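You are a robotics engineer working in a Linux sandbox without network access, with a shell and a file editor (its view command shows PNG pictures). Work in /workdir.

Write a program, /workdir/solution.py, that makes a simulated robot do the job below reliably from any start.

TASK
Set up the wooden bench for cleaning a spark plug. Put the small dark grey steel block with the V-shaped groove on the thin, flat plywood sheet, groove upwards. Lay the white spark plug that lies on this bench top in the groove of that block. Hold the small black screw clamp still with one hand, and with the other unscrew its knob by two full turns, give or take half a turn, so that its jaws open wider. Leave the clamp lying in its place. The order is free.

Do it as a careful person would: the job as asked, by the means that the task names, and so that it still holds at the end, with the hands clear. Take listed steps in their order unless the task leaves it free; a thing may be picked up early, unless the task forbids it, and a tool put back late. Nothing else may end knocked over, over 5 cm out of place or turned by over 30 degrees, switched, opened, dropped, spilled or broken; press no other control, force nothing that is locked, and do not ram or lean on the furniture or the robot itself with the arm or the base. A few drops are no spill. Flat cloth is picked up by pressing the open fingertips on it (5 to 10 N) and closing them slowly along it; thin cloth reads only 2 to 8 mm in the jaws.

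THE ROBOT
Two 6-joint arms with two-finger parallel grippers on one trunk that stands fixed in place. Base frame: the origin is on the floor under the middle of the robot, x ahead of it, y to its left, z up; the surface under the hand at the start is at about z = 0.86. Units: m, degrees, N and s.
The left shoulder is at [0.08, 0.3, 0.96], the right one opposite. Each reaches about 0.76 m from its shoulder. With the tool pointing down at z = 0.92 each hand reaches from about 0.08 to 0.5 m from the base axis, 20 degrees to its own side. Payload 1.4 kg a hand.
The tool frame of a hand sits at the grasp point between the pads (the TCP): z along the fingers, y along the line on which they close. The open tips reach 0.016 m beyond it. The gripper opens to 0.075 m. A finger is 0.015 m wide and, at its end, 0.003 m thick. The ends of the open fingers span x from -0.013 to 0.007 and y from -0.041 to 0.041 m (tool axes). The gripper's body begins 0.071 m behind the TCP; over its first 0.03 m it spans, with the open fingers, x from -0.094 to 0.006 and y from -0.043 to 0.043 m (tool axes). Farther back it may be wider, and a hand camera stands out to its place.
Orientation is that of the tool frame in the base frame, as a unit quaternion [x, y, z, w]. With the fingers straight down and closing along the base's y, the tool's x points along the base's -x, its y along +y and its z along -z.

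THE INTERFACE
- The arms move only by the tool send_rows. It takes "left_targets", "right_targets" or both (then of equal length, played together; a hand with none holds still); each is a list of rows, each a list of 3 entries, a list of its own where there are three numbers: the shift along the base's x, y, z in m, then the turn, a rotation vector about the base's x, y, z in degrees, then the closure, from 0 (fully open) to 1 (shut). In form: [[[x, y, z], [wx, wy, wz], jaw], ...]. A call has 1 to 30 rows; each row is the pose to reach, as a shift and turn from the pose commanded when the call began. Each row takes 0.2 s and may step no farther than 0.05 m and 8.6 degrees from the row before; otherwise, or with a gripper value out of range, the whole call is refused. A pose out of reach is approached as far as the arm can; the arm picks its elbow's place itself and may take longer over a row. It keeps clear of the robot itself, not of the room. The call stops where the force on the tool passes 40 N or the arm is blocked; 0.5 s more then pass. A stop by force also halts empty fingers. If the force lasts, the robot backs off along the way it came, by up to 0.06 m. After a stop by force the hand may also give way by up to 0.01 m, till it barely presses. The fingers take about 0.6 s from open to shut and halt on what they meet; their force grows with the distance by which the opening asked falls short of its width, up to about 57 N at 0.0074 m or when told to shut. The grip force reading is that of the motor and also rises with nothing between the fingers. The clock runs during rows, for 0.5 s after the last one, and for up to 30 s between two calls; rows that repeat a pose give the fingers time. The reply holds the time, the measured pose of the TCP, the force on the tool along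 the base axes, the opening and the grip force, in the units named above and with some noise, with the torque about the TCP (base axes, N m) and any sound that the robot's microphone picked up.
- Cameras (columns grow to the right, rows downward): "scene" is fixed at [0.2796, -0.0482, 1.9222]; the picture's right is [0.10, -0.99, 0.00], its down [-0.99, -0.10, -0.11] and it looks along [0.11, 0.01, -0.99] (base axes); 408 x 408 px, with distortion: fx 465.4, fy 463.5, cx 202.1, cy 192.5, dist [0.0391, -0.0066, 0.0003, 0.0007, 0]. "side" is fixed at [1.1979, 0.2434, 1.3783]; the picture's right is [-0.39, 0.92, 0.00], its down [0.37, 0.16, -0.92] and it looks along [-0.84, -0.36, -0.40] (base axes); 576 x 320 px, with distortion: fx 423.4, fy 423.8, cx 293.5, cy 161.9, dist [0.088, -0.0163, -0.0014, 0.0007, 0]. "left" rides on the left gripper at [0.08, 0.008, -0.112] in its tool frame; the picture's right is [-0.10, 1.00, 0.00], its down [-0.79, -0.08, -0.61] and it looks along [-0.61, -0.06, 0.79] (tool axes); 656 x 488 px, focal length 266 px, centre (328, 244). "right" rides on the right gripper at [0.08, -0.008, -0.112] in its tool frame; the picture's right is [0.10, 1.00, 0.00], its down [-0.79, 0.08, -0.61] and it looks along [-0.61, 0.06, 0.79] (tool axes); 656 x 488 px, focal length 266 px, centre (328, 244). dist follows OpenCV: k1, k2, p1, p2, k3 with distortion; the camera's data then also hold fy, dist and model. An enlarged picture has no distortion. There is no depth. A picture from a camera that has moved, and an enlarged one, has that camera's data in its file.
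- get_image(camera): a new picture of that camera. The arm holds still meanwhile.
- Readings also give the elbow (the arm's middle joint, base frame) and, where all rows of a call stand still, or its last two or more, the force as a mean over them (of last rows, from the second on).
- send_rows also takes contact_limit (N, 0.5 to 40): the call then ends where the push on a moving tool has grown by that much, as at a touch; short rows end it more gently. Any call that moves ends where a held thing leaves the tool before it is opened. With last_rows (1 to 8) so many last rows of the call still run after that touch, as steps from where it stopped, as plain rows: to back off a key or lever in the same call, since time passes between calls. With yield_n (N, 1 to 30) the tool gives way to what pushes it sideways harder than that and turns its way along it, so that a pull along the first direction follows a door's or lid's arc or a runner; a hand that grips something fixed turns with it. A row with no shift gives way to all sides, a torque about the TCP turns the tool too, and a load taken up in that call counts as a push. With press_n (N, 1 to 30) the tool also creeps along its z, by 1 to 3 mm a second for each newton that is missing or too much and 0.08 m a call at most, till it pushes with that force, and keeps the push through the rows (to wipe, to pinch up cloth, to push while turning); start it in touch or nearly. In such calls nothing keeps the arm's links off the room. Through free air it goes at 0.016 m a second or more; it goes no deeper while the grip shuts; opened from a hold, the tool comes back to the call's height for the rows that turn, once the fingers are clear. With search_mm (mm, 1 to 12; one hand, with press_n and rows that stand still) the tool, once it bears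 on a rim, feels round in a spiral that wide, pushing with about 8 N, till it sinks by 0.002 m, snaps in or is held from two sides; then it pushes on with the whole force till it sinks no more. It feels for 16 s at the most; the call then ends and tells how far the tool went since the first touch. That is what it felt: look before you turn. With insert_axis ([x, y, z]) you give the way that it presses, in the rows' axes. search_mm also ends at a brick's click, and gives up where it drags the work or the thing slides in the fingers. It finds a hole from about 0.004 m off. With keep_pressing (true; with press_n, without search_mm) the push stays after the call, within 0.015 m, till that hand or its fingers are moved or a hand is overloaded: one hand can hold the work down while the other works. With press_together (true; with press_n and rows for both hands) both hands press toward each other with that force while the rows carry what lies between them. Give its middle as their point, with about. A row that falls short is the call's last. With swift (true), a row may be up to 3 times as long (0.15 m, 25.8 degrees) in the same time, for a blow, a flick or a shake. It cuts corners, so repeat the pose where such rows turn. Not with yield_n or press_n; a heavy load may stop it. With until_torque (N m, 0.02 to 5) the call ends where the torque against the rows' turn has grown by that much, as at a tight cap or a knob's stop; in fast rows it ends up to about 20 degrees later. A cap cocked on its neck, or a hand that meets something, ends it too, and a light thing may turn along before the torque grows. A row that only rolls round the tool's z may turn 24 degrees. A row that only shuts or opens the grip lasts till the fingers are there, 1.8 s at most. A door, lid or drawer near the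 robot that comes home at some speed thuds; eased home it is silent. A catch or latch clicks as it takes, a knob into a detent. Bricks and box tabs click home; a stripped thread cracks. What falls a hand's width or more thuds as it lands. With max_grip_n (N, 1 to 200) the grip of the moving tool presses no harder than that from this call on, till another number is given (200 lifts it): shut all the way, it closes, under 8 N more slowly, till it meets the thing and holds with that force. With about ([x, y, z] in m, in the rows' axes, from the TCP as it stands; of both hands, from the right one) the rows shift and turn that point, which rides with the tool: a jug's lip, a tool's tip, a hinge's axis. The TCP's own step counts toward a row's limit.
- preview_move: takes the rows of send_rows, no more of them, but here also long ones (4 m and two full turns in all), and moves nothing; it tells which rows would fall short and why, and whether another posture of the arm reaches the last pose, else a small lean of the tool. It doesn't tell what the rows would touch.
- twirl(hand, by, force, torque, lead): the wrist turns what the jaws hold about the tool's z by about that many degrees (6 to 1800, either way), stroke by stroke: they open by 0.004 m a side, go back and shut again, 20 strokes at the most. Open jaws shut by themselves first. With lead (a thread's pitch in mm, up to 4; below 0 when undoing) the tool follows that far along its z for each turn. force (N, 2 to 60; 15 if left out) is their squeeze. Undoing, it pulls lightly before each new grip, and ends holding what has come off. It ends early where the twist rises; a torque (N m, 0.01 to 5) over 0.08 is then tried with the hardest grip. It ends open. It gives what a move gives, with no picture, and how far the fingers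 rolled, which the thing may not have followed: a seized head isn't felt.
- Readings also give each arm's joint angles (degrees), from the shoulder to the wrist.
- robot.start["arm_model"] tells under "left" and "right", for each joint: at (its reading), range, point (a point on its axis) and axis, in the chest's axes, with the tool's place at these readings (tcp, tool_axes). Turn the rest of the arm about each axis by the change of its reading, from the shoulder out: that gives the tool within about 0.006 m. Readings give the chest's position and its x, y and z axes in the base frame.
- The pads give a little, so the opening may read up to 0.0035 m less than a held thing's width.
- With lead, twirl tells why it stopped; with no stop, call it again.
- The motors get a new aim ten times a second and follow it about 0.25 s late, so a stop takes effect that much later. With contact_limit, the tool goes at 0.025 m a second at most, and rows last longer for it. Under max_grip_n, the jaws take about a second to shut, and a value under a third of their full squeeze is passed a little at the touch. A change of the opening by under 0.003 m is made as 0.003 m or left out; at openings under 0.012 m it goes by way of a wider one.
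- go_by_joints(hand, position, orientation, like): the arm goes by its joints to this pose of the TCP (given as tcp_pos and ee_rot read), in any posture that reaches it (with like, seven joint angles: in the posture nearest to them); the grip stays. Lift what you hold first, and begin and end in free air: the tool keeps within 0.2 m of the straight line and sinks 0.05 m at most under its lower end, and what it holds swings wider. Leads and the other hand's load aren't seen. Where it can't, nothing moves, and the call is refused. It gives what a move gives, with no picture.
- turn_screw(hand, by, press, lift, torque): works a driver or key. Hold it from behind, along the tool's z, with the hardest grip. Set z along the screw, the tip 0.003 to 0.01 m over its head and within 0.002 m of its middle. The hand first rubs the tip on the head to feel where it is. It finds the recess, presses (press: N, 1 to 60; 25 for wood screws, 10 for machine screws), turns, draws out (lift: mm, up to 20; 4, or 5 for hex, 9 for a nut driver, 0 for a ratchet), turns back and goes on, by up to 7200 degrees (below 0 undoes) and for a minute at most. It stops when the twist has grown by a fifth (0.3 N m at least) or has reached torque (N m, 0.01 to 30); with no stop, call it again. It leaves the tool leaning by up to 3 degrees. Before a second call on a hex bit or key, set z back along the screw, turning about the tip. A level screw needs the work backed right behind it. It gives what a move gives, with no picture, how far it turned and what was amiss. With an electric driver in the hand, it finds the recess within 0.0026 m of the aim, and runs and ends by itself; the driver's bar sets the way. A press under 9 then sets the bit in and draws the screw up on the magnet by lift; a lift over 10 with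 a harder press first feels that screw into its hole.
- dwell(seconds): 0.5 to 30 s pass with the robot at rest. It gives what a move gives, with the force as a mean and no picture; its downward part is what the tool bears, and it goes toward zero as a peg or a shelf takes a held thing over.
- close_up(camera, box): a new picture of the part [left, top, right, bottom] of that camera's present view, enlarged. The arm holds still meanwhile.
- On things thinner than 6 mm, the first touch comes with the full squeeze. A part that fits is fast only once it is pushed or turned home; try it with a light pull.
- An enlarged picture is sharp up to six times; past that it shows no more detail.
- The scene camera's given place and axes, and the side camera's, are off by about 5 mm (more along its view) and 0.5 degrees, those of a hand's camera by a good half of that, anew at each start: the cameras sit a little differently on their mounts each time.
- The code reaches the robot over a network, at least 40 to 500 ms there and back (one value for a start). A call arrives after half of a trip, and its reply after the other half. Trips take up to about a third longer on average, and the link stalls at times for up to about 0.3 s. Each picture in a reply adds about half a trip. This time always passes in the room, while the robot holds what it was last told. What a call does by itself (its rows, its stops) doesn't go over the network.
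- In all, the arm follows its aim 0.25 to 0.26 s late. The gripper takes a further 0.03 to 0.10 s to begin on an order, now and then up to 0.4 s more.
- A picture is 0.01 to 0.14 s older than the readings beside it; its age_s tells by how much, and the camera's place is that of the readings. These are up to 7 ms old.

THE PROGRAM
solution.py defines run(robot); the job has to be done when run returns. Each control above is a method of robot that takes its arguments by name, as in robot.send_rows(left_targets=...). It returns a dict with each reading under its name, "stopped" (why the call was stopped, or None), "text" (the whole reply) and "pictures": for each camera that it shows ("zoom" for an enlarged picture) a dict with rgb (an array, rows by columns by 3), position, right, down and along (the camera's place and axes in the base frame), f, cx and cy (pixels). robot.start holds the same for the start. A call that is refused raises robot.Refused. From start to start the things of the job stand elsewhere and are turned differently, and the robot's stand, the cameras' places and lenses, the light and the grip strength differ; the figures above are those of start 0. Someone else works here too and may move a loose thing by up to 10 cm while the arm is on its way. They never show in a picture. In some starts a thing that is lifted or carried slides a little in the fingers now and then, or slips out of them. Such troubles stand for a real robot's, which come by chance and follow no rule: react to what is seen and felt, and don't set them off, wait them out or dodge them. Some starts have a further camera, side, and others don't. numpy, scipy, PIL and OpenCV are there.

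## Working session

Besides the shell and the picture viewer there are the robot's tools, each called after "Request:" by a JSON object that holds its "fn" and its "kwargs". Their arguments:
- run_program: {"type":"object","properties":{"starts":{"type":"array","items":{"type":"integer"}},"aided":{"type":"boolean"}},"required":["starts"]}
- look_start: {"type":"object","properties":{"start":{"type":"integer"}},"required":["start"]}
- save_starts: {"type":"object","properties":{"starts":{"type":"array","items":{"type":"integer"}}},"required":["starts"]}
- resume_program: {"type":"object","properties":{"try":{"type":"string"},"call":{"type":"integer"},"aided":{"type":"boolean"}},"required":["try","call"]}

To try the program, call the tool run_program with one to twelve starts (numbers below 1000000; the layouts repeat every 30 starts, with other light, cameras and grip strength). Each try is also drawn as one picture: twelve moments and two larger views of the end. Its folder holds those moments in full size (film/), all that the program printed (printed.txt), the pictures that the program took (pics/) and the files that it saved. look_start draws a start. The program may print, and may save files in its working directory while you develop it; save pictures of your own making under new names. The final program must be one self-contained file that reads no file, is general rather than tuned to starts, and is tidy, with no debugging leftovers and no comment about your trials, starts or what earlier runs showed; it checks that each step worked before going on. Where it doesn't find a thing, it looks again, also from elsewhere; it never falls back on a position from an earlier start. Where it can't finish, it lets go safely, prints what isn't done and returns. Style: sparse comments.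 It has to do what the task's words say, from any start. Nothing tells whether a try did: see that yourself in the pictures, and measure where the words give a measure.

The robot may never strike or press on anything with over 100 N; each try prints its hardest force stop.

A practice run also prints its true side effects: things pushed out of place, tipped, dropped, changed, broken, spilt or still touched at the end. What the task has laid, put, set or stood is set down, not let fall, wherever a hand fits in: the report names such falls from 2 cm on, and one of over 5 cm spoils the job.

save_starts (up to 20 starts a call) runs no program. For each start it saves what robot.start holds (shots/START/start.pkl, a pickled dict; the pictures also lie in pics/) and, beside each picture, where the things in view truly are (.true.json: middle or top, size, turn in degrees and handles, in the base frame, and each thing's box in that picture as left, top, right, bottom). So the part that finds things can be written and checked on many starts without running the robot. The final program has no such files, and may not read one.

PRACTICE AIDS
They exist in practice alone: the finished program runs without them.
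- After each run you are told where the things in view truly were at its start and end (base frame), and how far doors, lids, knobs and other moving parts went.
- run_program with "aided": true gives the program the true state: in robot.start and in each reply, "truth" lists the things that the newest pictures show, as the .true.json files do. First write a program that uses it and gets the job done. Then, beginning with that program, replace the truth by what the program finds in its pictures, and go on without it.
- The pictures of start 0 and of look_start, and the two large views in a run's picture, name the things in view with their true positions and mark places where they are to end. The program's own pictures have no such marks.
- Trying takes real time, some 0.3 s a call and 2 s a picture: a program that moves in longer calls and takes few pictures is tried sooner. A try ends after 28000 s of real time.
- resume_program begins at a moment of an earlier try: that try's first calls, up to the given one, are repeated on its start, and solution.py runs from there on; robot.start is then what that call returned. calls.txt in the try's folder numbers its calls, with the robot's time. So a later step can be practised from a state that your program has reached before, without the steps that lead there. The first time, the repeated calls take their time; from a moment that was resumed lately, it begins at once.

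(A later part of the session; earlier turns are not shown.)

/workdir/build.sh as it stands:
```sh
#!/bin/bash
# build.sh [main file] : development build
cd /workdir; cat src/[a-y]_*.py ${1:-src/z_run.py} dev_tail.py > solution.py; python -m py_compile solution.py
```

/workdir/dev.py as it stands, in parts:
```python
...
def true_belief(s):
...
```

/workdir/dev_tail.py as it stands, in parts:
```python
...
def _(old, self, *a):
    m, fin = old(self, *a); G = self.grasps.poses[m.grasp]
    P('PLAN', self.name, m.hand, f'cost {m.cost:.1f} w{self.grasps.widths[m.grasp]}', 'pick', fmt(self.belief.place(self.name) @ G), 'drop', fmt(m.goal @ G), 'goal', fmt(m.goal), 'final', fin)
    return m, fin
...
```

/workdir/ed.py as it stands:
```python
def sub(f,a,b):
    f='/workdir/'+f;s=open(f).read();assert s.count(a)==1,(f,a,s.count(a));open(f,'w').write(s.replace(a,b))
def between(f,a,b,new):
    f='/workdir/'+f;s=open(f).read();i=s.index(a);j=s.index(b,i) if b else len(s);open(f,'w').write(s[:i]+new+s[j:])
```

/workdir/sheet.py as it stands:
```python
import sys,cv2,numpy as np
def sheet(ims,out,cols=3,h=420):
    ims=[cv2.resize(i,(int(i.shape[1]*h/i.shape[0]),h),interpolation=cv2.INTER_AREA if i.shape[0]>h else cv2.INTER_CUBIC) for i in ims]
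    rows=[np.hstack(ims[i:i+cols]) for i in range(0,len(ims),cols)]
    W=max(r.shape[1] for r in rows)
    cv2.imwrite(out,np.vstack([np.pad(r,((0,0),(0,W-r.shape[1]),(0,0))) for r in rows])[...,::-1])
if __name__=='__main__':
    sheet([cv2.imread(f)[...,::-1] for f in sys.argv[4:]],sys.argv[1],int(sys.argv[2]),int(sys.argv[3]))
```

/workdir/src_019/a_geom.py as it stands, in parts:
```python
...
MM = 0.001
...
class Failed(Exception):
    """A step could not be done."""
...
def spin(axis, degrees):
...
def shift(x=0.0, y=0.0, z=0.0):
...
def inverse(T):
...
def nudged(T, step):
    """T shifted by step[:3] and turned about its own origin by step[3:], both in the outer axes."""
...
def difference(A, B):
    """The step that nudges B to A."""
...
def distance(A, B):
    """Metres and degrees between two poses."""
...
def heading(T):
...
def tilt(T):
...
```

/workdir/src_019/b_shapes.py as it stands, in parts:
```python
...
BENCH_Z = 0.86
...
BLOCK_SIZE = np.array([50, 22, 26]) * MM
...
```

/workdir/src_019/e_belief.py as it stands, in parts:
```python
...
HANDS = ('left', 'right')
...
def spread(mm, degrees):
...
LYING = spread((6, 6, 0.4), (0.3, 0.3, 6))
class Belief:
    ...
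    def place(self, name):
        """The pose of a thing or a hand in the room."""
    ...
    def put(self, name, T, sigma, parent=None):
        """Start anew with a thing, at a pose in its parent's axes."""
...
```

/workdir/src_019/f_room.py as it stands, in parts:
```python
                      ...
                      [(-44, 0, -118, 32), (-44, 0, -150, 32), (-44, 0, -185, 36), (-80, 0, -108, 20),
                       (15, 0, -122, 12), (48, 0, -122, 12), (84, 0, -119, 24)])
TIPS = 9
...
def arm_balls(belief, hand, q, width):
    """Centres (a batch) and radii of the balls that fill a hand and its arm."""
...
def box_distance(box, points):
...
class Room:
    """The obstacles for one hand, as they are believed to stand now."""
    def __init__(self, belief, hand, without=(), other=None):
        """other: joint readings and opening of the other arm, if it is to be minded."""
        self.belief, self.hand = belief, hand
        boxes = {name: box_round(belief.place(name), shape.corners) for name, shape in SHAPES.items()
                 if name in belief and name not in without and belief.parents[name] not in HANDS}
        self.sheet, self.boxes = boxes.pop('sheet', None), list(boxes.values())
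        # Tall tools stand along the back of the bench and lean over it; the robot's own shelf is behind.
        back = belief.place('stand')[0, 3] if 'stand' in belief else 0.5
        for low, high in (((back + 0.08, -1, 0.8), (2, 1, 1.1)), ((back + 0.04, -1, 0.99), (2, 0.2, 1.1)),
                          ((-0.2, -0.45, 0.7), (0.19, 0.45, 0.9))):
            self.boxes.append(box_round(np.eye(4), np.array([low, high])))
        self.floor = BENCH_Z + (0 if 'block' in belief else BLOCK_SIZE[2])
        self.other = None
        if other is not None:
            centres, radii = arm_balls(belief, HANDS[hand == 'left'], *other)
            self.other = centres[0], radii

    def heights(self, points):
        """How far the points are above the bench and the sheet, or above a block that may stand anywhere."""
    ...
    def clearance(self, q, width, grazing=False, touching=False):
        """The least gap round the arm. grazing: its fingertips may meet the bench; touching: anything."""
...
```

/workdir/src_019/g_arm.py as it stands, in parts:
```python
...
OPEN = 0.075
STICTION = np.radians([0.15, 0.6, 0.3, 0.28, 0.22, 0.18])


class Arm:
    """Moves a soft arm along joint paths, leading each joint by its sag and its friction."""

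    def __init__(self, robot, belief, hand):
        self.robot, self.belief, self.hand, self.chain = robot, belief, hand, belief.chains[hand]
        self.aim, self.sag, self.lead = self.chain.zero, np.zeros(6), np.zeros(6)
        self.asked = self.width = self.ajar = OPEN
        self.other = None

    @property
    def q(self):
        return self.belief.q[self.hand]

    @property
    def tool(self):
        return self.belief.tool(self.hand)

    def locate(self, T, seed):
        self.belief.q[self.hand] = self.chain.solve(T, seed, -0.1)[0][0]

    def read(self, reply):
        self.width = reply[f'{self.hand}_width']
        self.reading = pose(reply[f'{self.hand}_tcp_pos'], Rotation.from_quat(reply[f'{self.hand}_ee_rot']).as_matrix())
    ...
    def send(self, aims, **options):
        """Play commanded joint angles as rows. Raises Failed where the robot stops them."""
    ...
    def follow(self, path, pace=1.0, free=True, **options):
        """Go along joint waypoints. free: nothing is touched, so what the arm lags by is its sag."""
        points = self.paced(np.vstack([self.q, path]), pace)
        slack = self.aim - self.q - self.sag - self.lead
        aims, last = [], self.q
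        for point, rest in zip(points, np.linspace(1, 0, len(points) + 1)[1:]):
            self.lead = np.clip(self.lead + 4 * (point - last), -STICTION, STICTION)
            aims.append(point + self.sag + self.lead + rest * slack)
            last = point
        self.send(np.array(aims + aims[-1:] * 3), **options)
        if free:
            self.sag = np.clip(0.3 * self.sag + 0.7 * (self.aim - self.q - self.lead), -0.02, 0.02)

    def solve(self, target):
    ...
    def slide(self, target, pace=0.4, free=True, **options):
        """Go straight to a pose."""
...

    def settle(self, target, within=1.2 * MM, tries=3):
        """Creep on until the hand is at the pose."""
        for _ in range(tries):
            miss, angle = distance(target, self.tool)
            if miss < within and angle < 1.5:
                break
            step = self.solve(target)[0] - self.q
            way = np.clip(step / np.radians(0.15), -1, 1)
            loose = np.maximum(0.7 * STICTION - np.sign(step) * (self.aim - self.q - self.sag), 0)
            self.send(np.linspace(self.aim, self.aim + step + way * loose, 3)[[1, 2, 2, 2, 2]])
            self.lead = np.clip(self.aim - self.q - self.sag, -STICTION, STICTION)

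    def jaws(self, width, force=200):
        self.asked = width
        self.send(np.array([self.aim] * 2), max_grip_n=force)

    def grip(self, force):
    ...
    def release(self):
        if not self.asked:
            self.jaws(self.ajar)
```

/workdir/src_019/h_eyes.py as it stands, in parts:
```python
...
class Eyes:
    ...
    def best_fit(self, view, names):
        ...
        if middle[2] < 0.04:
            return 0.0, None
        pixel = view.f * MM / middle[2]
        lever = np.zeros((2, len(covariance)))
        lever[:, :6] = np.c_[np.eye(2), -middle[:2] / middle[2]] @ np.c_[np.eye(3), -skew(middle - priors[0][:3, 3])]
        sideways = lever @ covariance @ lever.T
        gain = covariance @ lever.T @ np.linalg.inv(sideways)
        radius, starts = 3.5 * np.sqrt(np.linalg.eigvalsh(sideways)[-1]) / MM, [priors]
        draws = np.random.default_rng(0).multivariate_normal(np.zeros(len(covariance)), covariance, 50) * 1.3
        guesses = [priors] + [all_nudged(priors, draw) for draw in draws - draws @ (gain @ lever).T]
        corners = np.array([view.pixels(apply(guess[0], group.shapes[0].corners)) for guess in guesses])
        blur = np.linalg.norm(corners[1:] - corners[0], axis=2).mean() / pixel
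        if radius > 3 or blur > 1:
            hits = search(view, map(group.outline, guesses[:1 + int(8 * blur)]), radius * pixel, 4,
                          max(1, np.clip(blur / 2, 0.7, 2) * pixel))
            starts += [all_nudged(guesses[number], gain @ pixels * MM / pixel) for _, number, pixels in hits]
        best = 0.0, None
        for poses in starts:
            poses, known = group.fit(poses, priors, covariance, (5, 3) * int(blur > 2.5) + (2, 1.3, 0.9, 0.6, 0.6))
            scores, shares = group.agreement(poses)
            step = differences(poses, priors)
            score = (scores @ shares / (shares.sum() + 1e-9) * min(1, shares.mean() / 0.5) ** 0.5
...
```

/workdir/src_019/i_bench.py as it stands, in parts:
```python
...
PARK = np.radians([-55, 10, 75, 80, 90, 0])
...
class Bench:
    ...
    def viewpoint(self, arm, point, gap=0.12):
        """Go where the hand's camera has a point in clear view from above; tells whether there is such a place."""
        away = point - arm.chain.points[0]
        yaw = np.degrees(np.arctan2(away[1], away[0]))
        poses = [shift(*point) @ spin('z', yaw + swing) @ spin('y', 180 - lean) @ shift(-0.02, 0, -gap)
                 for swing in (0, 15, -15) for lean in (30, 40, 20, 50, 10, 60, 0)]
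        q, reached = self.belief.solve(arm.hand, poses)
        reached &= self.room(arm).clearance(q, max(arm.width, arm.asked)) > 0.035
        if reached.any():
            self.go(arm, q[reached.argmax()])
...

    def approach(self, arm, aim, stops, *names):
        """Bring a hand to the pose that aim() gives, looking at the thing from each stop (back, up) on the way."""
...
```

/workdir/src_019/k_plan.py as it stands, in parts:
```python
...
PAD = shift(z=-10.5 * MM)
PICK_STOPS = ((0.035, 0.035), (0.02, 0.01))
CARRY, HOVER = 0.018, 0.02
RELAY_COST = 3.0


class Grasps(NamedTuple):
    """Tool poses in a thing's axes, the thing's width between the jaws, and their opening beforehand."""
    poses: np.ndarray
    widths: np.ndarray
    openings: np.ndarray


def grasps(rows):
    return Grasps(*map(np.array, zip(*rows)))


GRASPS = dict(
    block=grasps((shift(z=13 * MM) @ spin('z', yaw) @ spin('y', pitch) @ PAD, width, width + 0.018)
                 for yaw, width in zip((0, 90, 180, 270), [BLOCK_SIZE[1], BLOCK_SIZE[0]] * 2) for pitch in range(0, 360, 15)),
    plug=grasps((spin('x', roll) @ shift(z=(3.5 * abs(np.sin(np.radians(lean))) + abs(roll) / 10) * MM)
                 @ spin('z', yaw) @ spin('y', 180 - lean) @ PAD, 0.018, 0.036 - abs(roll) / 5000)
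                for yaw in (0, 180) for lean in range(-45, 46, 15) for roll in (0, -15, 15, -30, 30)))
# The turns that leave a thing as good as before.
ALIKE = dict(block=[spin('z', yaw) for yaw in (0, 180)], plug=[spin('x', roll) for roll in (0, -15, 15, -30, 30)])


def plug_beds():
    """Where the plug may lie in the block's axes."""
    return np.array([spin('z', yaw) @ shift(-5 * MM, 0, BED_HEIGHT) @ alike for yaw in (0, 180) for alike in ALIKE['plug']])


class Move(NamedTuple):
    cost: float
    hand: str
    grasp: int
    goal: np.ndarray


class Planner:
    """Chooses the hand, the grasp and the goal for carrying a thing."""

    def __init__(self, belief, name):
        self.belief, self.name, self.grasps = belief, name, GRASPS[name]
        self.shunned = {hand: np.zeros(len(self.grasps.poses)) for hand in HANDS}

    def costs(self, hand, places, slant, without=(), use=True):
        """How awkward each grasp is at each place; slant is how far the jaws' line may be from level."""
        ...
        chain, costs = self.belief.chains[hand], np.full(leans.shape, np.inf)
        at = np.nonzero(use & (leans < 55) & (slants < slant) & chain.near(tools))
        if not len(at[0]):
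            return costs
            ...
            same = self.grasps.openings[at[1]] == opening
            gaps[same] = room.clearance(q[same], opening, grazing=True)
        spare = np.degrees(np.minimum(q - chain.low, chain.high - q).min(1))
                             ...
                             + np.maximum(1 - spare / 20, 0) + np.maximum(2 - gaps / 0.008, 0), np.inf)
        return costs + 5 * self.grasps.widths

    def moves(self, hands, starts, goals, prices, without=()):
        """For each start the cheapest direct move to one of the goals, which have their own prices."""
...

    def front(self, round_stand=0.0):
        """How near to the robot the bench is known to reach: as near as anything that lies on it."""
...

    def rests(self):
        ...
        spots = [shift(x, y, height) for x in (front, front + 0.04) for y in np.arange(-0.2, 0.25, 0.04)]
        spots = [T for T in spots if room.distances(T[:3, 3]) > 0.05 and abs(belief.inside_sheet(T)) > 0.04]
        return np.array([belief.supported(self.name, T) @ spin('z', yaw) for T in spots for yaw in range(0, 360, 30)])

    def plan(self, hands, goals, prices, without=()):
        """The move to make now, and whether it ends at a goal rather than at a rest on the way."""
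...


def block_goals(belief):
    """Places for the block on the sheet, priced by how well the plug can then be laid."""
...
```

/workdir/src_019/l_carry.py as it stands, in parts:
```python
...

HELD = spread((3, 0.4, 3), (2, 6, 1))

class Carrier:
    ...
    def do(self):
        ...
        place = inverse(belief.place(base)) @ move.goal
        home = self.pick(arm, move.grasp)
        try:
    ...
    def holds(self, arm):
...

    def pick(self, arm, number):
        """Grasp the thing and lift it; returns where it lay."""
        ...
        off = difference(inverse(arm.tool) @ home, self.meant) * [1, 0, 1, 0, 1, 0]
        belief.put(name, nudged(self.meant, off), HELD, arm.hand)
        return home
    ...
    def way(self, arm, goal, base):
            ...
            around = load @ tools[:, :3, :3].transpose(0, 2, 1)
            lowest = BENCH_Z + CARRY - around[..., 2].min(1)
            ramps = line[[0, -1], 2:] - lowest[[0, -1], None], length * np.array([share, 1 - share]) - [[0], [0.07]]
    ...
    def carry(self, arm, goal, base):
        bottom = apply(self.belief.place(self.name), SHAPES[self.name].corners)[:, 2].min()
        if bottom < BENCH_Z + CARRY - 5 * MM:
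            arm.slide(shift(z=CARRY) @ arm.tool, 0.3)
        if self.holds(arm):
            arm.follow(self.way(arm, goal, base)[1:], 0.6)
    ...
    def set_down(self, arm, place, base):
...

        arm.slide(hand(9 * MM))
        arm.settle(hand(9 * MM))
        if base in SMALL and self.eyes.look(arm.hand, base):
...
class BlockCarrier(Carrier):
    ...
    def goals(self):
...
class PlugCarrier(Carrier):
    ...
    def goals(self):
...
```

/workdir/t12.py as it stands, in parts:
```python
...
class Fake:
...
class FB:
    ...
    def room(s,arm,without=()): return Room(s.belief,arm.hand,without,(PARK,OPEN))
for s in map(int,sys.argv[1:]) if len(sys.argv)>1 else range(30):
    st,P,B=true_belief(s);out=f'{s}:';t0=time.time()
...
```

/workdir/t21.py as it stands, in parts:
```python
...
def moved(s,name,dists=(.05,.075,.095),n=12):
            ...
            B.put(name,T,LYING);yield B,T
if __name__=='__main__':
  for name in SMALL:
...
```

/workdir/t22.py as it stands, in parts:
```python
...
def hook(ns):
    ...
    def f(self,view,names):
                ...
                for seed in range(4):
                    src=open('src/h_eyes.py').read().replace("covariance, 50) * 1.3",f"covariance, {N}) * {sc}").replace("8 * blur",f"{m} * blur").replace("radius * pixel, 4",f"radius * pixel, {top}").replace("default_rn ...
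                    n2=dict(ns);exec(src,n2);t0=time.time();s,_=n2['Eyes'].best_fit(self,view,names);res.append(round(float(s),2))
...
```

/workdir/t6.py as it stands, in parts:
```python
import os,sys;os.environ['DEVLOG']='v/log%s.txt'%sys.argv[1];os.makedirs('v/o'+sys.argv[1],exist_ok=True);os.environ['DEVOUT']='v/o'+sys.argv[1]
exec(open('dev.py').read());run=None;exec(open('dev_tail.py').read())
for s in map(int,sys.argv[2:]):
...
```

View /workdir/v/a.png

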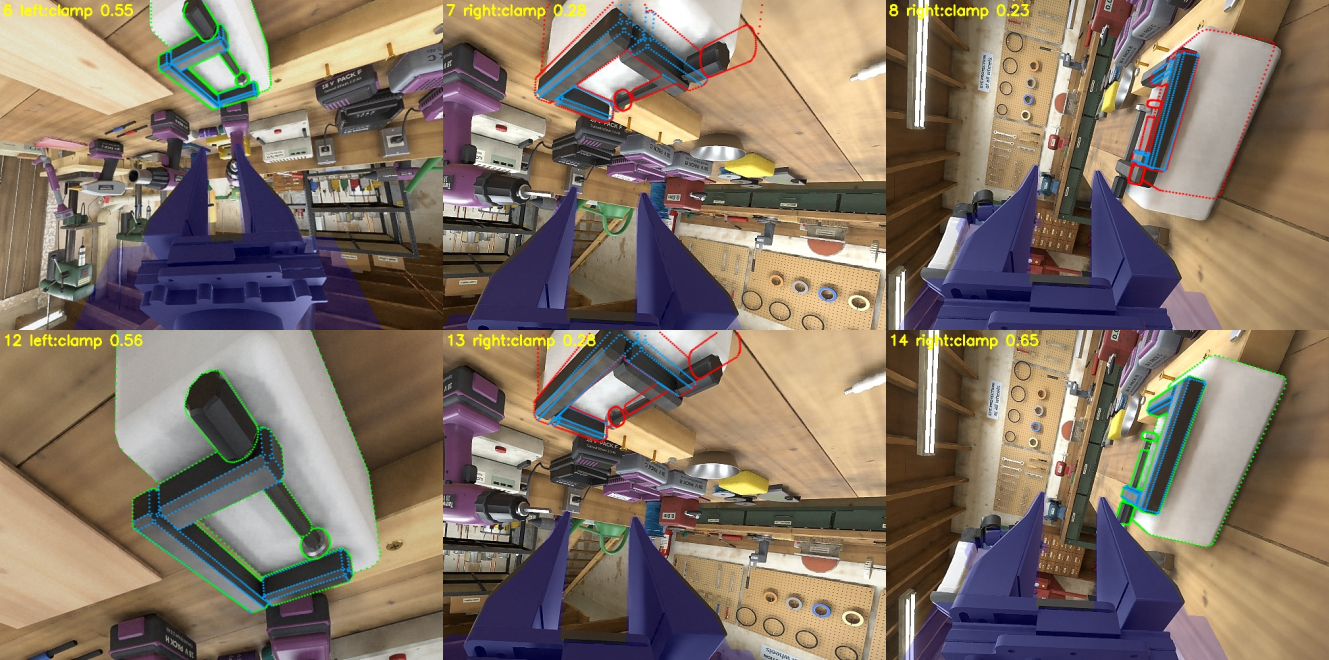

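```bash
cd /workdir && python - <<'EOF'
from ed import *
sub('src/h_eyes.py',"covariance, 50) * 1.3","covariance, 150) * 1.3")
sub('src/h_eyes.py',"int(8 * blur)]), radius * pixel, 4,","int(20 * blur)]), radius * pixel, 5,")
sub('src/i_bench.py',"shift(-0.02, 0, -gap)","shift(-0.01, 0, -gap)")

# settling never leans far into what blocks it, and the lean is taken back before letting go
between('src/g_arm.py',"    def settle(","    def jaws(",'''    def settle(self, target, within=1.2 * MM, tries=3):
        """Creep on until the hand is at the pose, without leaning hard on what may be in the way."""
        for _ in range(tries):
            miss, angle = distance(target, self.tool)
            if miss < within and angle < 1.5:
                break
            step = self.solve(target)[0] - self.q
            way = np.clip(step / np.radians(0.15), -1, 1)
            lead = self.slack + way * np.maximum(0.7 * STICTION - np.sign(step) * self.slack, 0)
            self.creep(self.q + step, np.clip(lead, -MOST_LEAD, MOST_LEAD))

    def creep(self, q, lead):
        self.send(np.linspace(self.aim, q + self.sag + lead, 3)[[1, 2, 2, 2, 2]])
        self.lead = np.clip(self.slack, -STICTION, STICTION)

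''')
sub('src/g_arm.py',"""        if not self.asked:
            self.jaws(self.ajar)
""","""        if not self.asked:
            if (np.abs(self.slack) > MOST_LEAD).any():
                self.creep(self.q, np.clip(self.slack, -STICTION, STICTION))
            self.jaws(self.ajar)
""")
sub('src/g_arm.py',"""0.22, 0.18])
""","""0.22, 0.18])
MOST_LEAD = STICTION + np.radians(0.7)
""")
sub('src/g_arm.py',"""    def locate(self""","""    @property
    def slack(self):
        \"\"\"How far each joint's aim is ahead of it, beyond the sag.\"\"\"
        return self.aim - self.q - self.sag

    def locate(self""")
sub('src/g_arm.py',"slack = self.aim - self.q - self.sag - self.lead","slack = self.slack - self.lead")

# skewed grasps
sub('src/k_plan.py',"CARRY, HOVER = 0.018, 0.02\n","""HOVER = 0.02
# High enough to clear the sheet even if the thing slides down in the fingers, low enough for a fall to be harmless.
CARRY = dict(block=0.029, plug=0.02)
# How far askew the jaws may come to a thing; they turn it square as they shut.
SKEWS = (0, 15, -15, 30, -30, 40, -40)
""")
sub('src/k_plan.py',"""    goal: np.ndarray

""","""    goal: np.ndarray
    askew: float = 0


def widening(askew):
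    return BLOCK_SIZE[0] * abs(np.sin(np.radians(askew)))

""")
sub('src/k_plan.py',"without=(), use=True):","without=(), use=True, wider=0.0):")
sub('src/k_plan.py',"room.clearance(q[same], opening, grazing=True)","room.clearance(q[same], opening + wider, grazing=True)")
between('src/k_plan.py',"    def moves(","    def front(",'''    def moves(self, hands, starts, goals, prices, without=(), askew=0):
        """For each start the cheapest direct move to one of the goals, which have their own prices."""
        best, wider = [Move(np.inf, None, 0, None)] * len(starts), widening(askew)
        for hand in hands:
            picks = self.shunned[hand] + self.costs(hand, starts @ spin('z', askew), 35 if self.name == 'plug' else 20,
                                                    use=self.grasps.openings + wider <= OPEN, wider=wider)
            drops = self.costs(hand, goals, 20, without, np.isfinite(picks).any(0)) + np.reshape(prices, (-1, 1))
            totals = picks + drops.min(0)
            for k, grasp in enumerate(totals.argmin(1)):
                if totals[k, grasp] < best[k].cost:
                    best[k] = Move(totals[k, grasp], hand, grasp, goals[drops[:, grasp].argmin()], askew)
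        return best

''')
between('src/k_plan.py',"    def plan(","def block_goals",'''    def relays(self, goals, prices, without):
        """The rests from which a goal can be reached, and their prices."""
        rests, alike = self.rests(), np.array(ALIKE[self.name])
        onward = np.array([move.cost for move in self.moves(HANDS, rests, goals, prices, without)]) + RELAY_COST
        good = np.isfinite(onward)
        return (rests[good, None] @ alike).reshape(-1, 4, 4), np.repeat(onward[good], len(alike))

    def plan(self, hands, goals, prices, without=()):
        """The move to make now, and whether it ends at a goal rather than at a rest on the way."""
        start, relays = self.belief.place(self.name)[None], None
        for askew in SKEWS:
            direct, = self.moves(hands, start, goals, prices, without, askew)
            if direct.cost > np.min(prices) + RELAY_COST + 1:
                relays = relays or self.relays(goals, prices, without)
                relay = self.moves(hands, start, *relays, askew=askew)[0] if len(relays[0]) else direct
                if relay.cost < direct.cost:
                    return relay, False
            if direct.hand:
                return direct, True
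        raise Failed(f'no hand can bring the {self.name} to its place')


''')
sub('src/k_plan.py',"for T in spots for yaw in range(0, 360, 30)])","for T in spots\n                         for yaw in range(0, 360, 30)]).reshape(-1, 4, 4)")

sub('src/l_carry.py',"HELD = spread((3, 0.4, 3), (2, 6, 1))","HELD = spread((5, 0.4, 5), (2, 9, 1))")
sub('src/l_carry.py',"home = self.pick(arm, move.grasp)","home = self.pick(arm, move)")
between('src/l_carry.py',"    def pick(","        belief.put(name, nudged(self.meant",'''    def pick(self, arm, move):
        """Grasp the thing; returns where it lies."""
        belief, name, askew = self.belief, self.name, spin('z', move.askew)
        grasp, self.width, opening = (values[move.grasp] for values in self.planner.grasps)
        arm.asked = opening + widening(move.askew)
        self.bench.approach(arm, lambda: belief.place(name) @ askew @ grasp, PICK_STOPS, name)
        arm.grip(30)
        arm.ajar = opening
        if not self.holds(arm):
            raise Failed(f'the {name} is not in the jaws')
        home, self.meant = belief.place(name) @ askew, inverse(grasp)
        off = difference(inverse(arm.tool) @ home, self.meant) * [1, 0, 1, 0, 1, 0]
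''')
sub('src/l_carry.py',"lowest = BENCH_Z + CARRY - ","lowest = BENCH_Z + CARRY[self.name] - ")
sub('src/l_carry.py',"""        if bottom < BENCH_Z + CARRY - 5 * MM:
            arm.slide(shift(z=CARRY) @ arm.tool, 0.3)
""","""        if bottom < BENCH_Z + 0.013:
            arm.slide(shift(z=max(BENCH_Z + CARRY[self.name] - bottom, HOVER)) @ arm.tool, 0.3)
""")
sub('src/l_carry.py',"        arm.slide(hand(9 * MM))\n","        arm.slide(hand(9 * MM), free=False)\n")
sub('dev_tail.py',"'final', fin)","'final', fin, 'askew', m.askew)")
sub('t12.py',"shift(z=CARRY)","shift(z=CARRY[name])")
EOF
cat > t23.py <<'EOF'
exec(open('t21.py').read().split("if __name__")[0])
for name,ss in (('block',(0,3,8,13,21,23)),('plug',(17,))):
    for s in ss:
        for B,T in moved(s,name):
            pl=Planner(B,name);c=min(pl.costs(h,[T],35 if name=='plug' else 20).min() for h in HANDS)
            if np.isfinite(c): continue
            ok=[a for a in SKEWS for h in HANDS if np.isfinite(pl.costs(h,[T@spin('z',a)],35 if name=='plug' else 20,use=pl.grasps.openings+widening(a)<=OPEN,wider=widening(a)).min())]
            print(name,s,f'({T[0,3]*1000:.0f},{T[1,3]*1000:.0f}) h{heading(T):.0f} stand',(B.place('stand')[:2,3]*1000).round(),ok,flush=True)
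EOF
python t23.py
```

```text
block 0 (545,-17) h-173 stand [550.  59.] []
block 0 (570,-5) h-173 stand [550.  59.] []
block 0 (579,-55) h-173 stand [550.  59.] []
block 0 (590,-7) h-173 stand [550.  59.] []
block 3 (523,91) h-5 stand [600. 159.] [30, 30, 40, 40]
block 8 (613,35) h158 stand [600. 159.] [15, 30]
block 8 (609,61) h158 stand [600. 159.] []
block 8 (593,81) h158 stand [600. 159.] []
block 8 (631,9) h158 stand [600. 159.] []
block 8 (638,47) h158 stand [600. 159.] []
block 8 (625,84) h158 stand [600. 159.] []
block 8 (647,-3) h158 stand [600. 159.] []
block 8 (658,45) h158 stand [600. 159.] []
block 13 (466,59) h-163 stand [600.  59.] []
block 21 (587,24) h130 stand [600. 109.] []
block 21 (607,22) h130 stand [600. 109.] []
block 23 (611,-118) h-147 stand [600.  59.] [-15, -30, -40]
block 23 (618,-80) h-147 stand [600.  59.] [-30]
block 23 (575,-18) h-147 stand [600.  59.] [30, 40]
block 23 (627,-130) h-147 stand [600.  59.] []
block 23 (638,-82) h-147 stand [600.  59.] []
block 23 (623,-35) h-147 stand [600.  59.] []
plug 17 (622,137) h169 stand [600.  59.] [15, 30]
```

```bash
cd /workdir && cat > t24.py <<'EOF'
exec(open('dev.py').read())
cases=[(0,545,-17),(0,570,-5),(0,579,-55),(0,590,-7),(8,609,61),(8,593,81),(8,631,9),(8,638,47),(8,658,45),(13,466,59),(21,587,24),(21,607,22),(23,627,-130),(23,638,-82),(23,623,-35)]
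for s,x,y in cases:
    st,P,B=true_belief(s);T=shift(x*MM,y*MM,.86)@spin('z',heading(P['block']));B.put('block',T,LYING)
    rows=[]
    for hand in HANDS:
        room=Room(B,hand,('block',),(PARK,OPEN))
        for yaw in range(0,360,15):
            a=(yaw+90)%180-90
            if 40<abs(a)<90: continue
            op=.068 if abs(a)==90 else .04+widening(a)
            for lean in (15,30,38,45,52):
              for dz in (13,19):
                tool=T@shift(z=dz*MM)@spin('z',yaw)@spin('y',180-lean)@PAD
                q,r=B.solve(hand,tool,margin=np.radians(3))
                if not r[0]: continue
                c,rad=arm_balls(B,hand,q,op);tips=np.arange(len(rad))<18
                g=np.array([(box_distance(b,c[0])-rad).min() for b in room.boxes]+[(room.heights(c[0])+tips-rad).min()])*1000
                rows.append((g.min(),hand[0],a,lean,dz,g.round().astype(int).tolist(),round(np.degrees(q[0,2]))))
    rows.sort(reverse=True);print(s,x,y,'(plug clamp screw stand back1 back2 shelf floor)')
    for r in rows[:2]: print('   ',r[1:])
EOF
python t24.py
```

```text
0 545 -17 (plug clamp screw stand back1 back2 shelf floor)
    ('r', 30, 52, 13, [140, -8, 47, 6, 54, 15, 81, 3], 97)
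    ('r', 30, 52, 19, [142, -8, 47, 6, 54, 14, 81, 9], 96)
0 570 -5 (plug clamp screw stand back1 back2 shelf floor)
    ('r', 30, 52, 19, [146, -10, 35, -6, 29, -9, 77, 9], 87)
    ('l', 15, 45, 19, [144, -13, 28, -7, 30, -9, 48, 27], 31)
0 579 -55 (plug clamp screw stand back1 back2 shelf floor)
    ('r', 0, 52, 19, [165, 24, 79, 38, 41, 4, 78, 9], 90)
    ('l', 0, 52, 19, [165, 24, 79, 38, 41, 4, 54, 9], 46)
0 590 -7 (plug clamp screw stand back1 back2 shelf floor)
    ('r', 30, 52, 19, [159, -10, 37, -4, 9, -14, 73, 7], 81)
    ('r', 30, 52, 13, [158, -16, 37, -4, 9, -14, 73, 3], 81)
8 609 61 (plug clamp screw stand back1 back2 shelf floor)
    ('r', 30, 52, 19, [218, -3, 53, 13, 59, 22, 53, 9], 46)
    ('r', 30, 52, 13, [217, -3, 51, 12, 59, 23, 53, 3], 47)
8 593 81 (plug clamp screw stand back1 back2 shelf floor)
    ('r', -90, 52, 19, [221, 16, 69, 20, 37, -3, 49, 3], 38)
    ('r', -90, 52, 13, [221, 16, 67, 20, 37, 0, 49, -3], 39)
8 631 9 (plug clamp screw stand back1 back2 shelf floor)
    ('r', 15, 52, 13, [263, 43, 98, 56, 38, 4, 49, 3], 40)
    ('l', 15, 52, 13, [263, 43, 98, 56, 38, 4, 62, 3], 61)
8 638 47 (plug clamp screw stand back1 back2 shelf floor)
    ('l', 15, 52, 13, [227, 5, 60, 19, 31, -1, 66, 3], 68)
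    ('r', 30, 52, 13, [234, 11, 65, 26, 30, -2, 45, 3], 34)
8 658 45 (plug clamp screw stand back1 back2 shelf floor)
    ('l', 15, 52, 13, [234, 7, 62, 21, 11, -13, 60, 3], 58)
    ('l', 15, 52, 19, [235, 7, 62, 21, 11, -13, 60, 9], 58)
13 466 59 (plug clamp screw stand back1 back2 shelf floor)
    ('l', -90, 52, 19, [17, 29, 5, 12, 162, 122, 87, 9], 107)
    ('l', -90, 52, 13, [12, 29, 5, 11, 162, 122, 87, 3], 108)
21 587 24 (plug clamp screw stand back1 back2 shelf floor)
    ('r', -90, 52, 19, [61, 2, 57, 15, 59, 19, 70, 3], 75)
    ('r', -90, 52, 13, [58, 2, 55, 15, 59, 20, 70, -3], 76)
21 607 22 (plug clamp screw stand back1 back2 shelf floor)
    ('r', -90, 52, 19, [75, 4, 59, 17, 39, -1, 66, 3], 68)
    ('r', -90, 52, 13, [72, 4, 57, 17, 39, 2, 66, -3], 69)
23 627 -130 (plug clamp screw stand back1 back2 shelf floor)
    ('r', -30, 52, 19, [164, 85, 140, 99, 44, 8, 75, 9], 85)
    ('r', -30, 52, 13, [163, 84, 140, 98, 44, 9, 75, 3], 85)
23 638 -82 (plug clamp screw stand back1 back2 shelf floor)
    ('r', -30, 52, 13, [121, 37, 92, 51, 33, 0, 69, 3], 74)
    ('r', -30, 52, 19, [121, 37, 92, 51, 33, -3, 69, 9], 73)
23 623 -35 (plug clamp screw stand back1 back2 shelf floor)
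    ('r', -15, 52, 13, [111, 4, 59, 20, 41, 4, 69, 3], 75)
    ('r', -15, 52, 19, [112, 4, 60, 22, 41, 2, 70, 9], 74)
```

```bash
cd /workdir && python sheet.py v/a.png 2 400 shots/0/pics/*side.png shots/8/pics/*side.png shots/23/pics/*side.png shots/21/pics/*side.png && python sheet.py v/b.png 4 408 shots/0/pics/*scene.png shots/8/pics/*scene.png shots/23/pics/*scene.png shots/21/pics/*scene.png; cat shots/0/pics/*scene.true.json | python -c "
import json,sys
for t in json.load(sys.stdin)['things']: print(t['name'],t.get('centre'),t.get('size'),t.get('yaw'))"
```

```text
vee block [0.495, -0.011, 0.873] [0.022, 0.05, 0.026] 97.0
plywood backing board [0.484, -0.235, 0.863] [0.285, 0.205, 0.006] -144.0
spark plug [0.424, 0.152, 0.869] [0.066, 0.021, 0.018] -128.0
small screw clamp [0.549, 0.045, 0.944] [0.11, 0.074, 0.018] 180.0
small screw clamp knob [0.478, 0.072, 0.944] None None
drivers drawer [0.535, -0.46, 0.728] None None
small screw clamp screw [0.535, 0.072, 0.944] None None
left batten screw [0.665, 0.24, 0.904] None None
salt block [0.55, 0.059, 0.897] [0.075, 0.16, 0.075] -90.0
steel parts dish [0.665, 0.42, 0.876] [0.11, 0.107, 0.031] -90.0
middle batten screw [0.665, 0.17, 0.904] None None
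spliced cable piece [0.7, -0.38, 0.864] [0.16, 0.009, 0.008] -87.0
bits drawer [0.535, 0.05, 0.728] None None
trimmer spares drawer [0.535, 0.56, 0.728] None None
right batten screw [0.665, 0.1, 0.884] None None
heat gun trigger [0.7, -0.19, 0.992] None None
```

View /workdir/v/b.png

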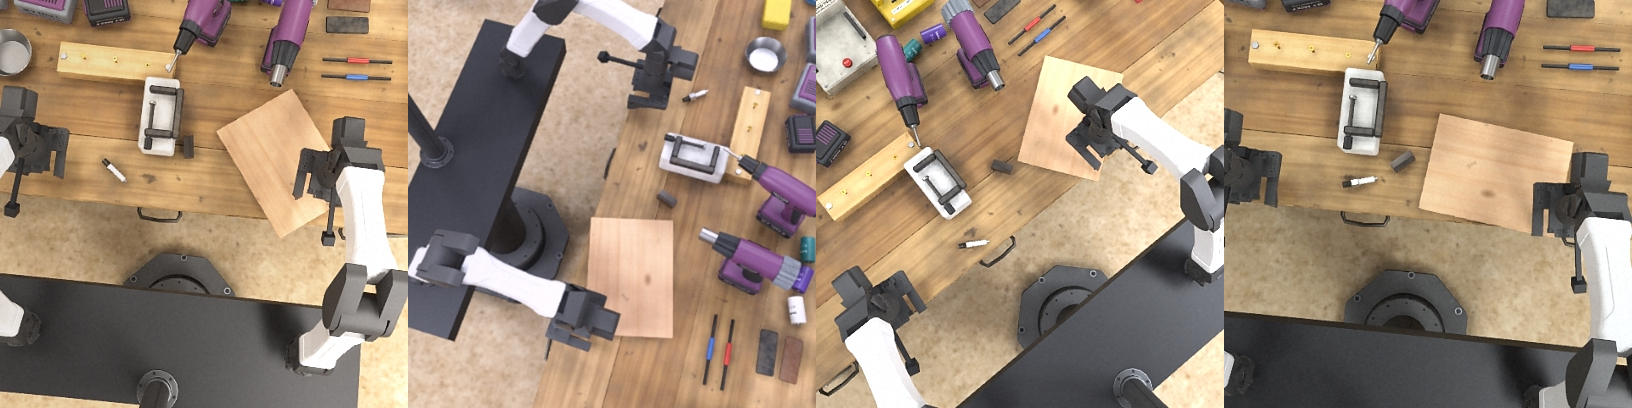

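```bash
cd /workdir && python - <<'EOF'
from ed import *
between('src/k_plan.py',"class Grasps(","# The turns that leave",'''class Grasps(NamedTuple):
    """Tool poses in a thing's axes, the thing's width between the jaws, their opening beforehand, and a price."""
    poses: np.ndarray
    widths: np.ndarray
    openings: np.ndarray
    prices: np.ndarray


def grasps(rows):
    return Grasps(*map(np.array, zip(*rows)))


def block_grasps():
    for yaw, (width, length) in zip((0, 90, 180, 270), itertools.cycle((BLOCK_SIZE[1::-1], BLOCK_SIZE[:2]))):
        middle = shift(z=13 * MM) @ spin('z', yaw)
        for lean in range(-45, 46, 15):
            yield middle @ spin('y', 180 - lean) @ PAD, width, width + 0.018, 5 * width
        # By the near end, for a block that stands far back or close to something.
        for lean in (45, 53):
            end = shift(7 * MM - length / 2, 0, 4 * MM)
            yield middle @ end @ spin('y', 180 - lean) @ PAD, width, width + 0.018, 5 * width + 2


def plug_grasps():
    for yaw, lean, roll in itertools.product((0, 180), range(-45, 46, 15), (0, -15, 15, -30, 30)):
        raised = shift(z=(3.5 * abs(np.sin(np.radians(lean))) + abs(roll) / 10) * MM)
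        yield spin('x', roll) @ raised @ spin('z', yaw) @ spin('y', 180 - lean) @ PAD, 0.018, 0.036 - abs(roll) / 5000, 0


GRASPS = dict(block=grasps(block_grasps()), plug=grasps(plug_grasps()))
''')
sub('src/k_plan.py',"return costs + 5 * self.grasps.widths","return costs + self.grasps.prices")
sub('src/l_carry.py',"grasp, self.width, opening = (","grasp, self.width, opening, _ = (")
sub('src/f_room.py',"back + 0.04, -1, 0.99","back + 0.05, -1, 0.99")
EOF
python t23.py
```

```text
block 0 (545,-17) h-173 stand [550.  59.] [30]
block 0 (570,-5) h-173 stand [550.  59.] []
block 0 (590,-7) h-173 stand [550.  59.] []
block 8 (609,61) h158 stand [600. 159.] [40, 40]
block 8 (593,81) h158 stand [600. 159.] []
block 8 (638,47) h158 stand [600. 159.] [15, 30, 30, 40, 40]
block 8 (625,84) h158 stand [600. 159.] []
block 8 (658,45) h158 stand [600. 159.] [15, 30]
block 21 (587,24) h130 stand [600. 109.] []
block 21 (607,22) h130 stand [600. 109.] []
block 23 (638,-82) h-147 stand [600.  59.] [-15, -30, -40]
```

```bash
cd /workdir && cat > t24.py <<'EOF'
exec(open('dev.py').read())
cases=[(0,570,-5),(0,590,-7),(8,593,81),(8,625,84),(21,587,24),(21,607,22),(21,605,20)]
for s,x,y in cases:
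    st,P,B=true_belief(s);T=shift(x*MM,y*MM,.86)@spin('z',heading(P['block']));B.put('block',T,LYING)
    rows=[];G=GRASPS['block']
    for hand in HANDS:
        room=Room(B,hand,('block',),(PARK,OPEN))
        for a in SKEWS:
            for k in range(len(G.poses)):
                op=G.openings[k]+widening(a)
                if op>OPEN: continue
                tool=T@spin('z',a)@G.poses[k]
                q,r=B.solve(hand,tool)
                if not r[0]: continue
                back,up=PICK_STOPS[0];r2=B.solve(hand,shift(z=up)@tool@shift(z=-back),q)[1][0]
                c,rad=arm_balls(B,hand,q,op);tips=np.arange(len(rad))<18
                g=np.array([(box_distance(b,c[0])-rad).min() for b in room.boxes]+[(room.heights(c[0])+tips-rad).min()])*1000
                rows.append((g.min(),hand[0],a,k,G.widths[k],round(180-tilt(tool)),r2,g.round().astype(int).tolist(),round(np.degrees(q[0,2]))))
    rows.sort(reverse=True);print(s,x,y,'(plug clamp screw stand back1 back2 shelf floor)')
    for r in rows[:3]: print('   ',*r[1:])
EOF
python t24.py; python - <<'EOF'
import json,glob
for f in glob.glob('/workdir/shots/*/pics/*.true.json')[:0]: pass
EOF
```

```text
0 570 -5 (plug clamp screw stand back1 back2 shelf floor)
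    r 40 26 0.022 53 True [154, -2, 54, 8, 33, 4, 79, -2] 92
    r 30 26 0.022 53 True [145, -9, 47, 5, 45, 15, 80, 4] 95
    r 40 25 0.022 45 True [154, -9, 45, 8, 23, -6, 75, 19] 80
0 590 -7 (plug clamp screw stand back1 back2 shelf floor)
    r 30 26 0.022 53 True [158, -7, 49, 7, 25, -4, 77, 3] 89
    r 40 26 0.022 53 True [167, 0, 56, 10, 13, -7, 76, -2] 86
    r 40 25 0.022 45 True [167, -7, 46, 10, 3, -9, 72, 19] 73
8 593 81 (plug clamp screw stand back1 back2 shelf floor)
    r 0 35 0.05 53 True [225, 21, 74, 24, 39, 9, 52, -2] 44
    r 40 25 0.022 45 True [207, -11, 37, 1, 73, 43, 56, 25] 46
    l 40 25 0.022 45 True [207, -11, 37, 1, 73, 43, 71, 25] 70
8 625 84 (plug clamp screw stand back1 back2 shelf floor)
    r 40 26 0.022 53 True [207, -15, 38, 0, 54, 26, 55, 4] 50
    l 40 26 0.022 53 True [207, -15, 38, 0, 54, 26, 68, 4] 71
    l 40 25 0.022 45 True [207, -15, 34, -2, 41, 12, 63, 25] 57
21 587 24 (plug clamp screw stand back1 back2 shelf floor)
    r 0 34 0.05 45 True [63, -2, 52, 17, 52, 22, 66, 19] 64
    r 0 35 0.05 53 True [59, 5, 60, 18, 63, 34, 72, -2] 79
    r 0 33 0.05 45 True [61, -4, 48, 13, 49, 20, 65, 15] 63
21 607 22 (plug clamp screw stand back1 back2 shelf floor)
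    r 0 34 0.05 45 True [77, 0, 54, 19, 32, 2, 61, 19] 55
    r 0 35 0.05 53 True [73, 7, 62, 20, 43, 14, 68, -2] 72
    r 0 33 0.05 45 True [76, -2, 49, 15, 29, 2, 59, 15] 53
21 605 20 (plug clamp screw stand back1 back2 shelf floor)
    r 0 34 0.05 45 True [76, 2, 55, 21, 34, 4, 62, 19] 57
    r 0 33 0.05 45 True [75, 0, 51, 17, 31, 3, 60, 15] 55
    r 0 35 0.05 53 True [73, 9, 64, 22, 45, 16, 68, -2] 73
```

View /workdir/v/a.png

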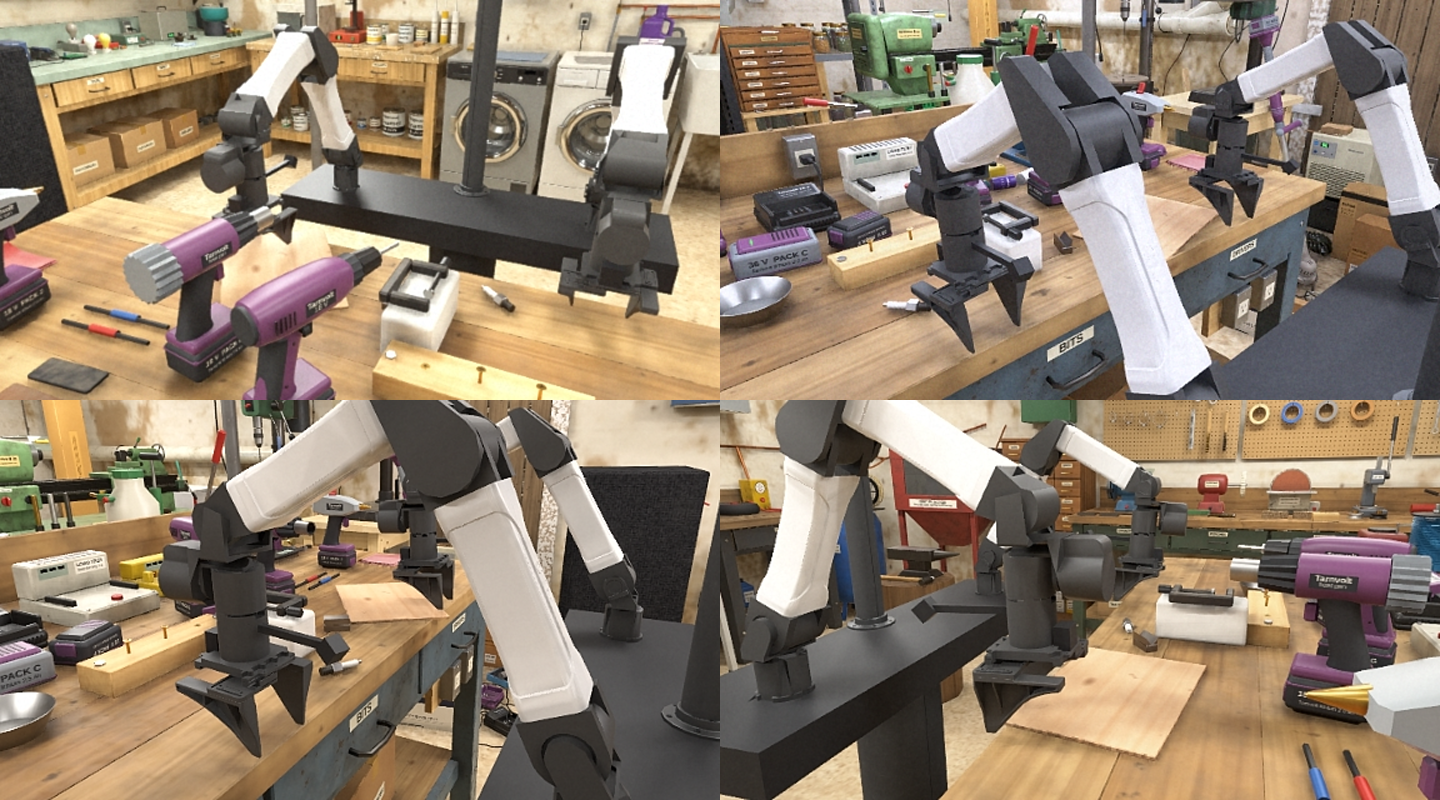

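```bash
cd /workdir && python - <<'EOF'
from ed import *
sub('src/k_plan.py',"for lean in (45, 53):","for lean in (45, 50, 54):")
sub('src/k_plan.py',"(leans < 55)","(leans < 56)")
sub('src/f_room.py',"(84, 0, -119, 24)","(84, 0, -119, 21)")
EOF
python t23.py; cat > t25.py <<'EOF'
# whole plans and ways for moved blocks
exec(open('t21.py').read().split("if __name__")[0])
exec(open('t12.py').read().split("for s in map")[0].split('\n',1)[1])
def chain_through(B,kinds):
    out=''
    try:
        for C in kinds:
            name=C.name
            for k in range(3):
                c=C(FB(B));pl=c.planner
                m,fin=pl.plan(HANDS,*c.goals());G=pl.grasps.poses[m.grasp]
                arm=Fake(B,m.hand);arm.width=pl.grasps.widths[m.grasp];tool=B.place(name)@spin('z',m.askew)@G
                q,r=B.solve(m.hand,[shift(z=h)@tool for h in np.linspace(0,CARRY[name],4)],margin=np.radians(2));arm.q=q[-1]
                c.meant=inverse(G);B.put(name,inverse(G),HELD,m.hand)
                out+=f" | {name[0]}{m.hand[0]} c{m.cost:.0f} a{m.askew} lean{180-tilt(tool):.0f} {'' if r.all() else 'NOLIFT'} liftgap{FB(B).room(arm).clearance(q,arm.width,True).min()*1000:.0f}"
                q=c.way(arm,m.goal,C.base if fin else None)
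                out+=f" gap{FB(B).room(arm,('block',) if fin else ()).clearance(q,arm.width,True).min()*1000:.0f}{'' if fin else ' REST'}"
                B.put(name,shift(*m.goal[:3,3])@spin('z',heading(m.goal)),LYING)
                if fin:break
    except Failed as e: out+=' FAILED '+str(e)
    return out
if __name__=='__main__':
  for s,x,y in [(0,545,-17),(0,579,-55),(3,523,91),(8,613,35),(8,609,61),(8,593,81),(8,631,9),(8,638,47),(8,658,45),(13,466,59),(21,587,24),(21,605,20),(23,627,-130),(23,638,-82),(23,623,-35),(23,575,-18)]:
    st,P,B=true_belief(s);B.put('block',shift(x*MM,y*MM,.86)@spin('z',heading(P['block'])),LYING)
    print(s,x,y,chain_through(B,(BlockCarrier,PlugCarrier)),flush=True)
EOF
python t25.py
```

```text
block 0 (545,-17) h-173 stand [550.  59.] [30, 40]
block 0 (570,-5) h-173 stand [550.  59.] []
block 0 (590,-7) h-173 stand [550.  59.] []
block 8 (609,61) h158 stand [600. 159.] [40, 40]
block 8 (593,81) h158 stand [600. 159.] []
block 8 (638,47) h158 stand [600. 159.] [15, 30, 30, 40, 40]
block 8 (625,84) h158 stand [600. 159.] []
block 8 (658,45) h158 stand [600. 159.] [15, 30]
block 21 (587,24) h130 stand [600. 109.] []
0 545 -17  | br c12 a30 lean54  liftgap4 gap24 | pr c2 a0 lean45  liftgap23 gap30
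0 579 -55  | br c6 a0 lean45  liftgap2 gap2 | pr c2 a0 lean45  liftgap23 gap32
3 523 91  | bl c10 a0 lean45  liftgap17 gap17 | pl c2 a0 lean45  liftgap23 gap39
8 613 35  | bl c6 a0 lean45  liftgap5 gap12 | pl c2 a0 lean45  liftgap23 gap43
8 609 61  | bl c11 a40 lean50  liftgap15 gap34 | pl c2 a0 lean45  liftgap23 gap43
8 593 81  FAILED no hand can bring the block to its place
8 631 9  | bl c9 a0 lean50  liftgap15 gap20 | pl c2 a0 lean45  liftgap23 gap43
8 638 47  | bl c10 a15 lean45  liftgap4 gap11 | pl c2 a0 lean45  liftgap23 gap43
8 658 45  | bl c12 a15 lean54  liftgap4 gap8 | pl c2 a0 lean45  liftgap23 gap43
13 466 59  | br c10 a0 lean45  liftgap15 gap27 | pr c2 a0 lean45  liftgap23 gap43
21 587 24  FAILED no hand can bring the block to its place
21 605 20  | br c10 a0 lean50  liftgap9 gap17 | pl c1 a0 lean30  liftgap20 gap28
23 627 -130  | br c9 a0 lean45  liftgap10 gap10 | pr c1 a0 lean30  liftgap38 gap35
23 638 -82  | br c9 a-15 lean50  liftgap15 gap15 | pr c1 a0 lean30  liftgap38 gap35
23 623 -35  | br c8 a0 lean50  liftgap15 gap22 | pr c1 a0 lean30  liftgap38 gap35
23 575 -18  | br c9 a0 lean50  liftgap15 gap22 | pr c1 a0 lean30  liftgap38 gap35
```

```bash
cd /workdir && ./build.sh && python t12.py 0 5 6 16 23
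```

```text
0: | br h29..29..29 tilt0 x-55 gap14 | pr h20..20..45 tilt0 x-132 gap19 3s
5: | br h29..29..29 tilt0 x-117 gap15 | pl h20..20..20 tilt0 x-152 gap40 | pr h20..27..45 tilt0 x-133 gap61 5s
6: | br h29..29..29 tilt0 x-175 gap68 | pl h20..20..20 tilt15 x-118 gap43 | pr h20..20..44 tilt30 x-136 gap27 4s
16: | br h29..29..29 tilt0 x-133 gap22 | pl h20..20..20 tilt0 x-162 gap27 | pr h20..21..45 tilt0 x-122 gap52 4s
23: | br h29..29..29 tilt0 x-83 gap56 | pr h20..20..45 tilt0 x-156 gap35 3s
```

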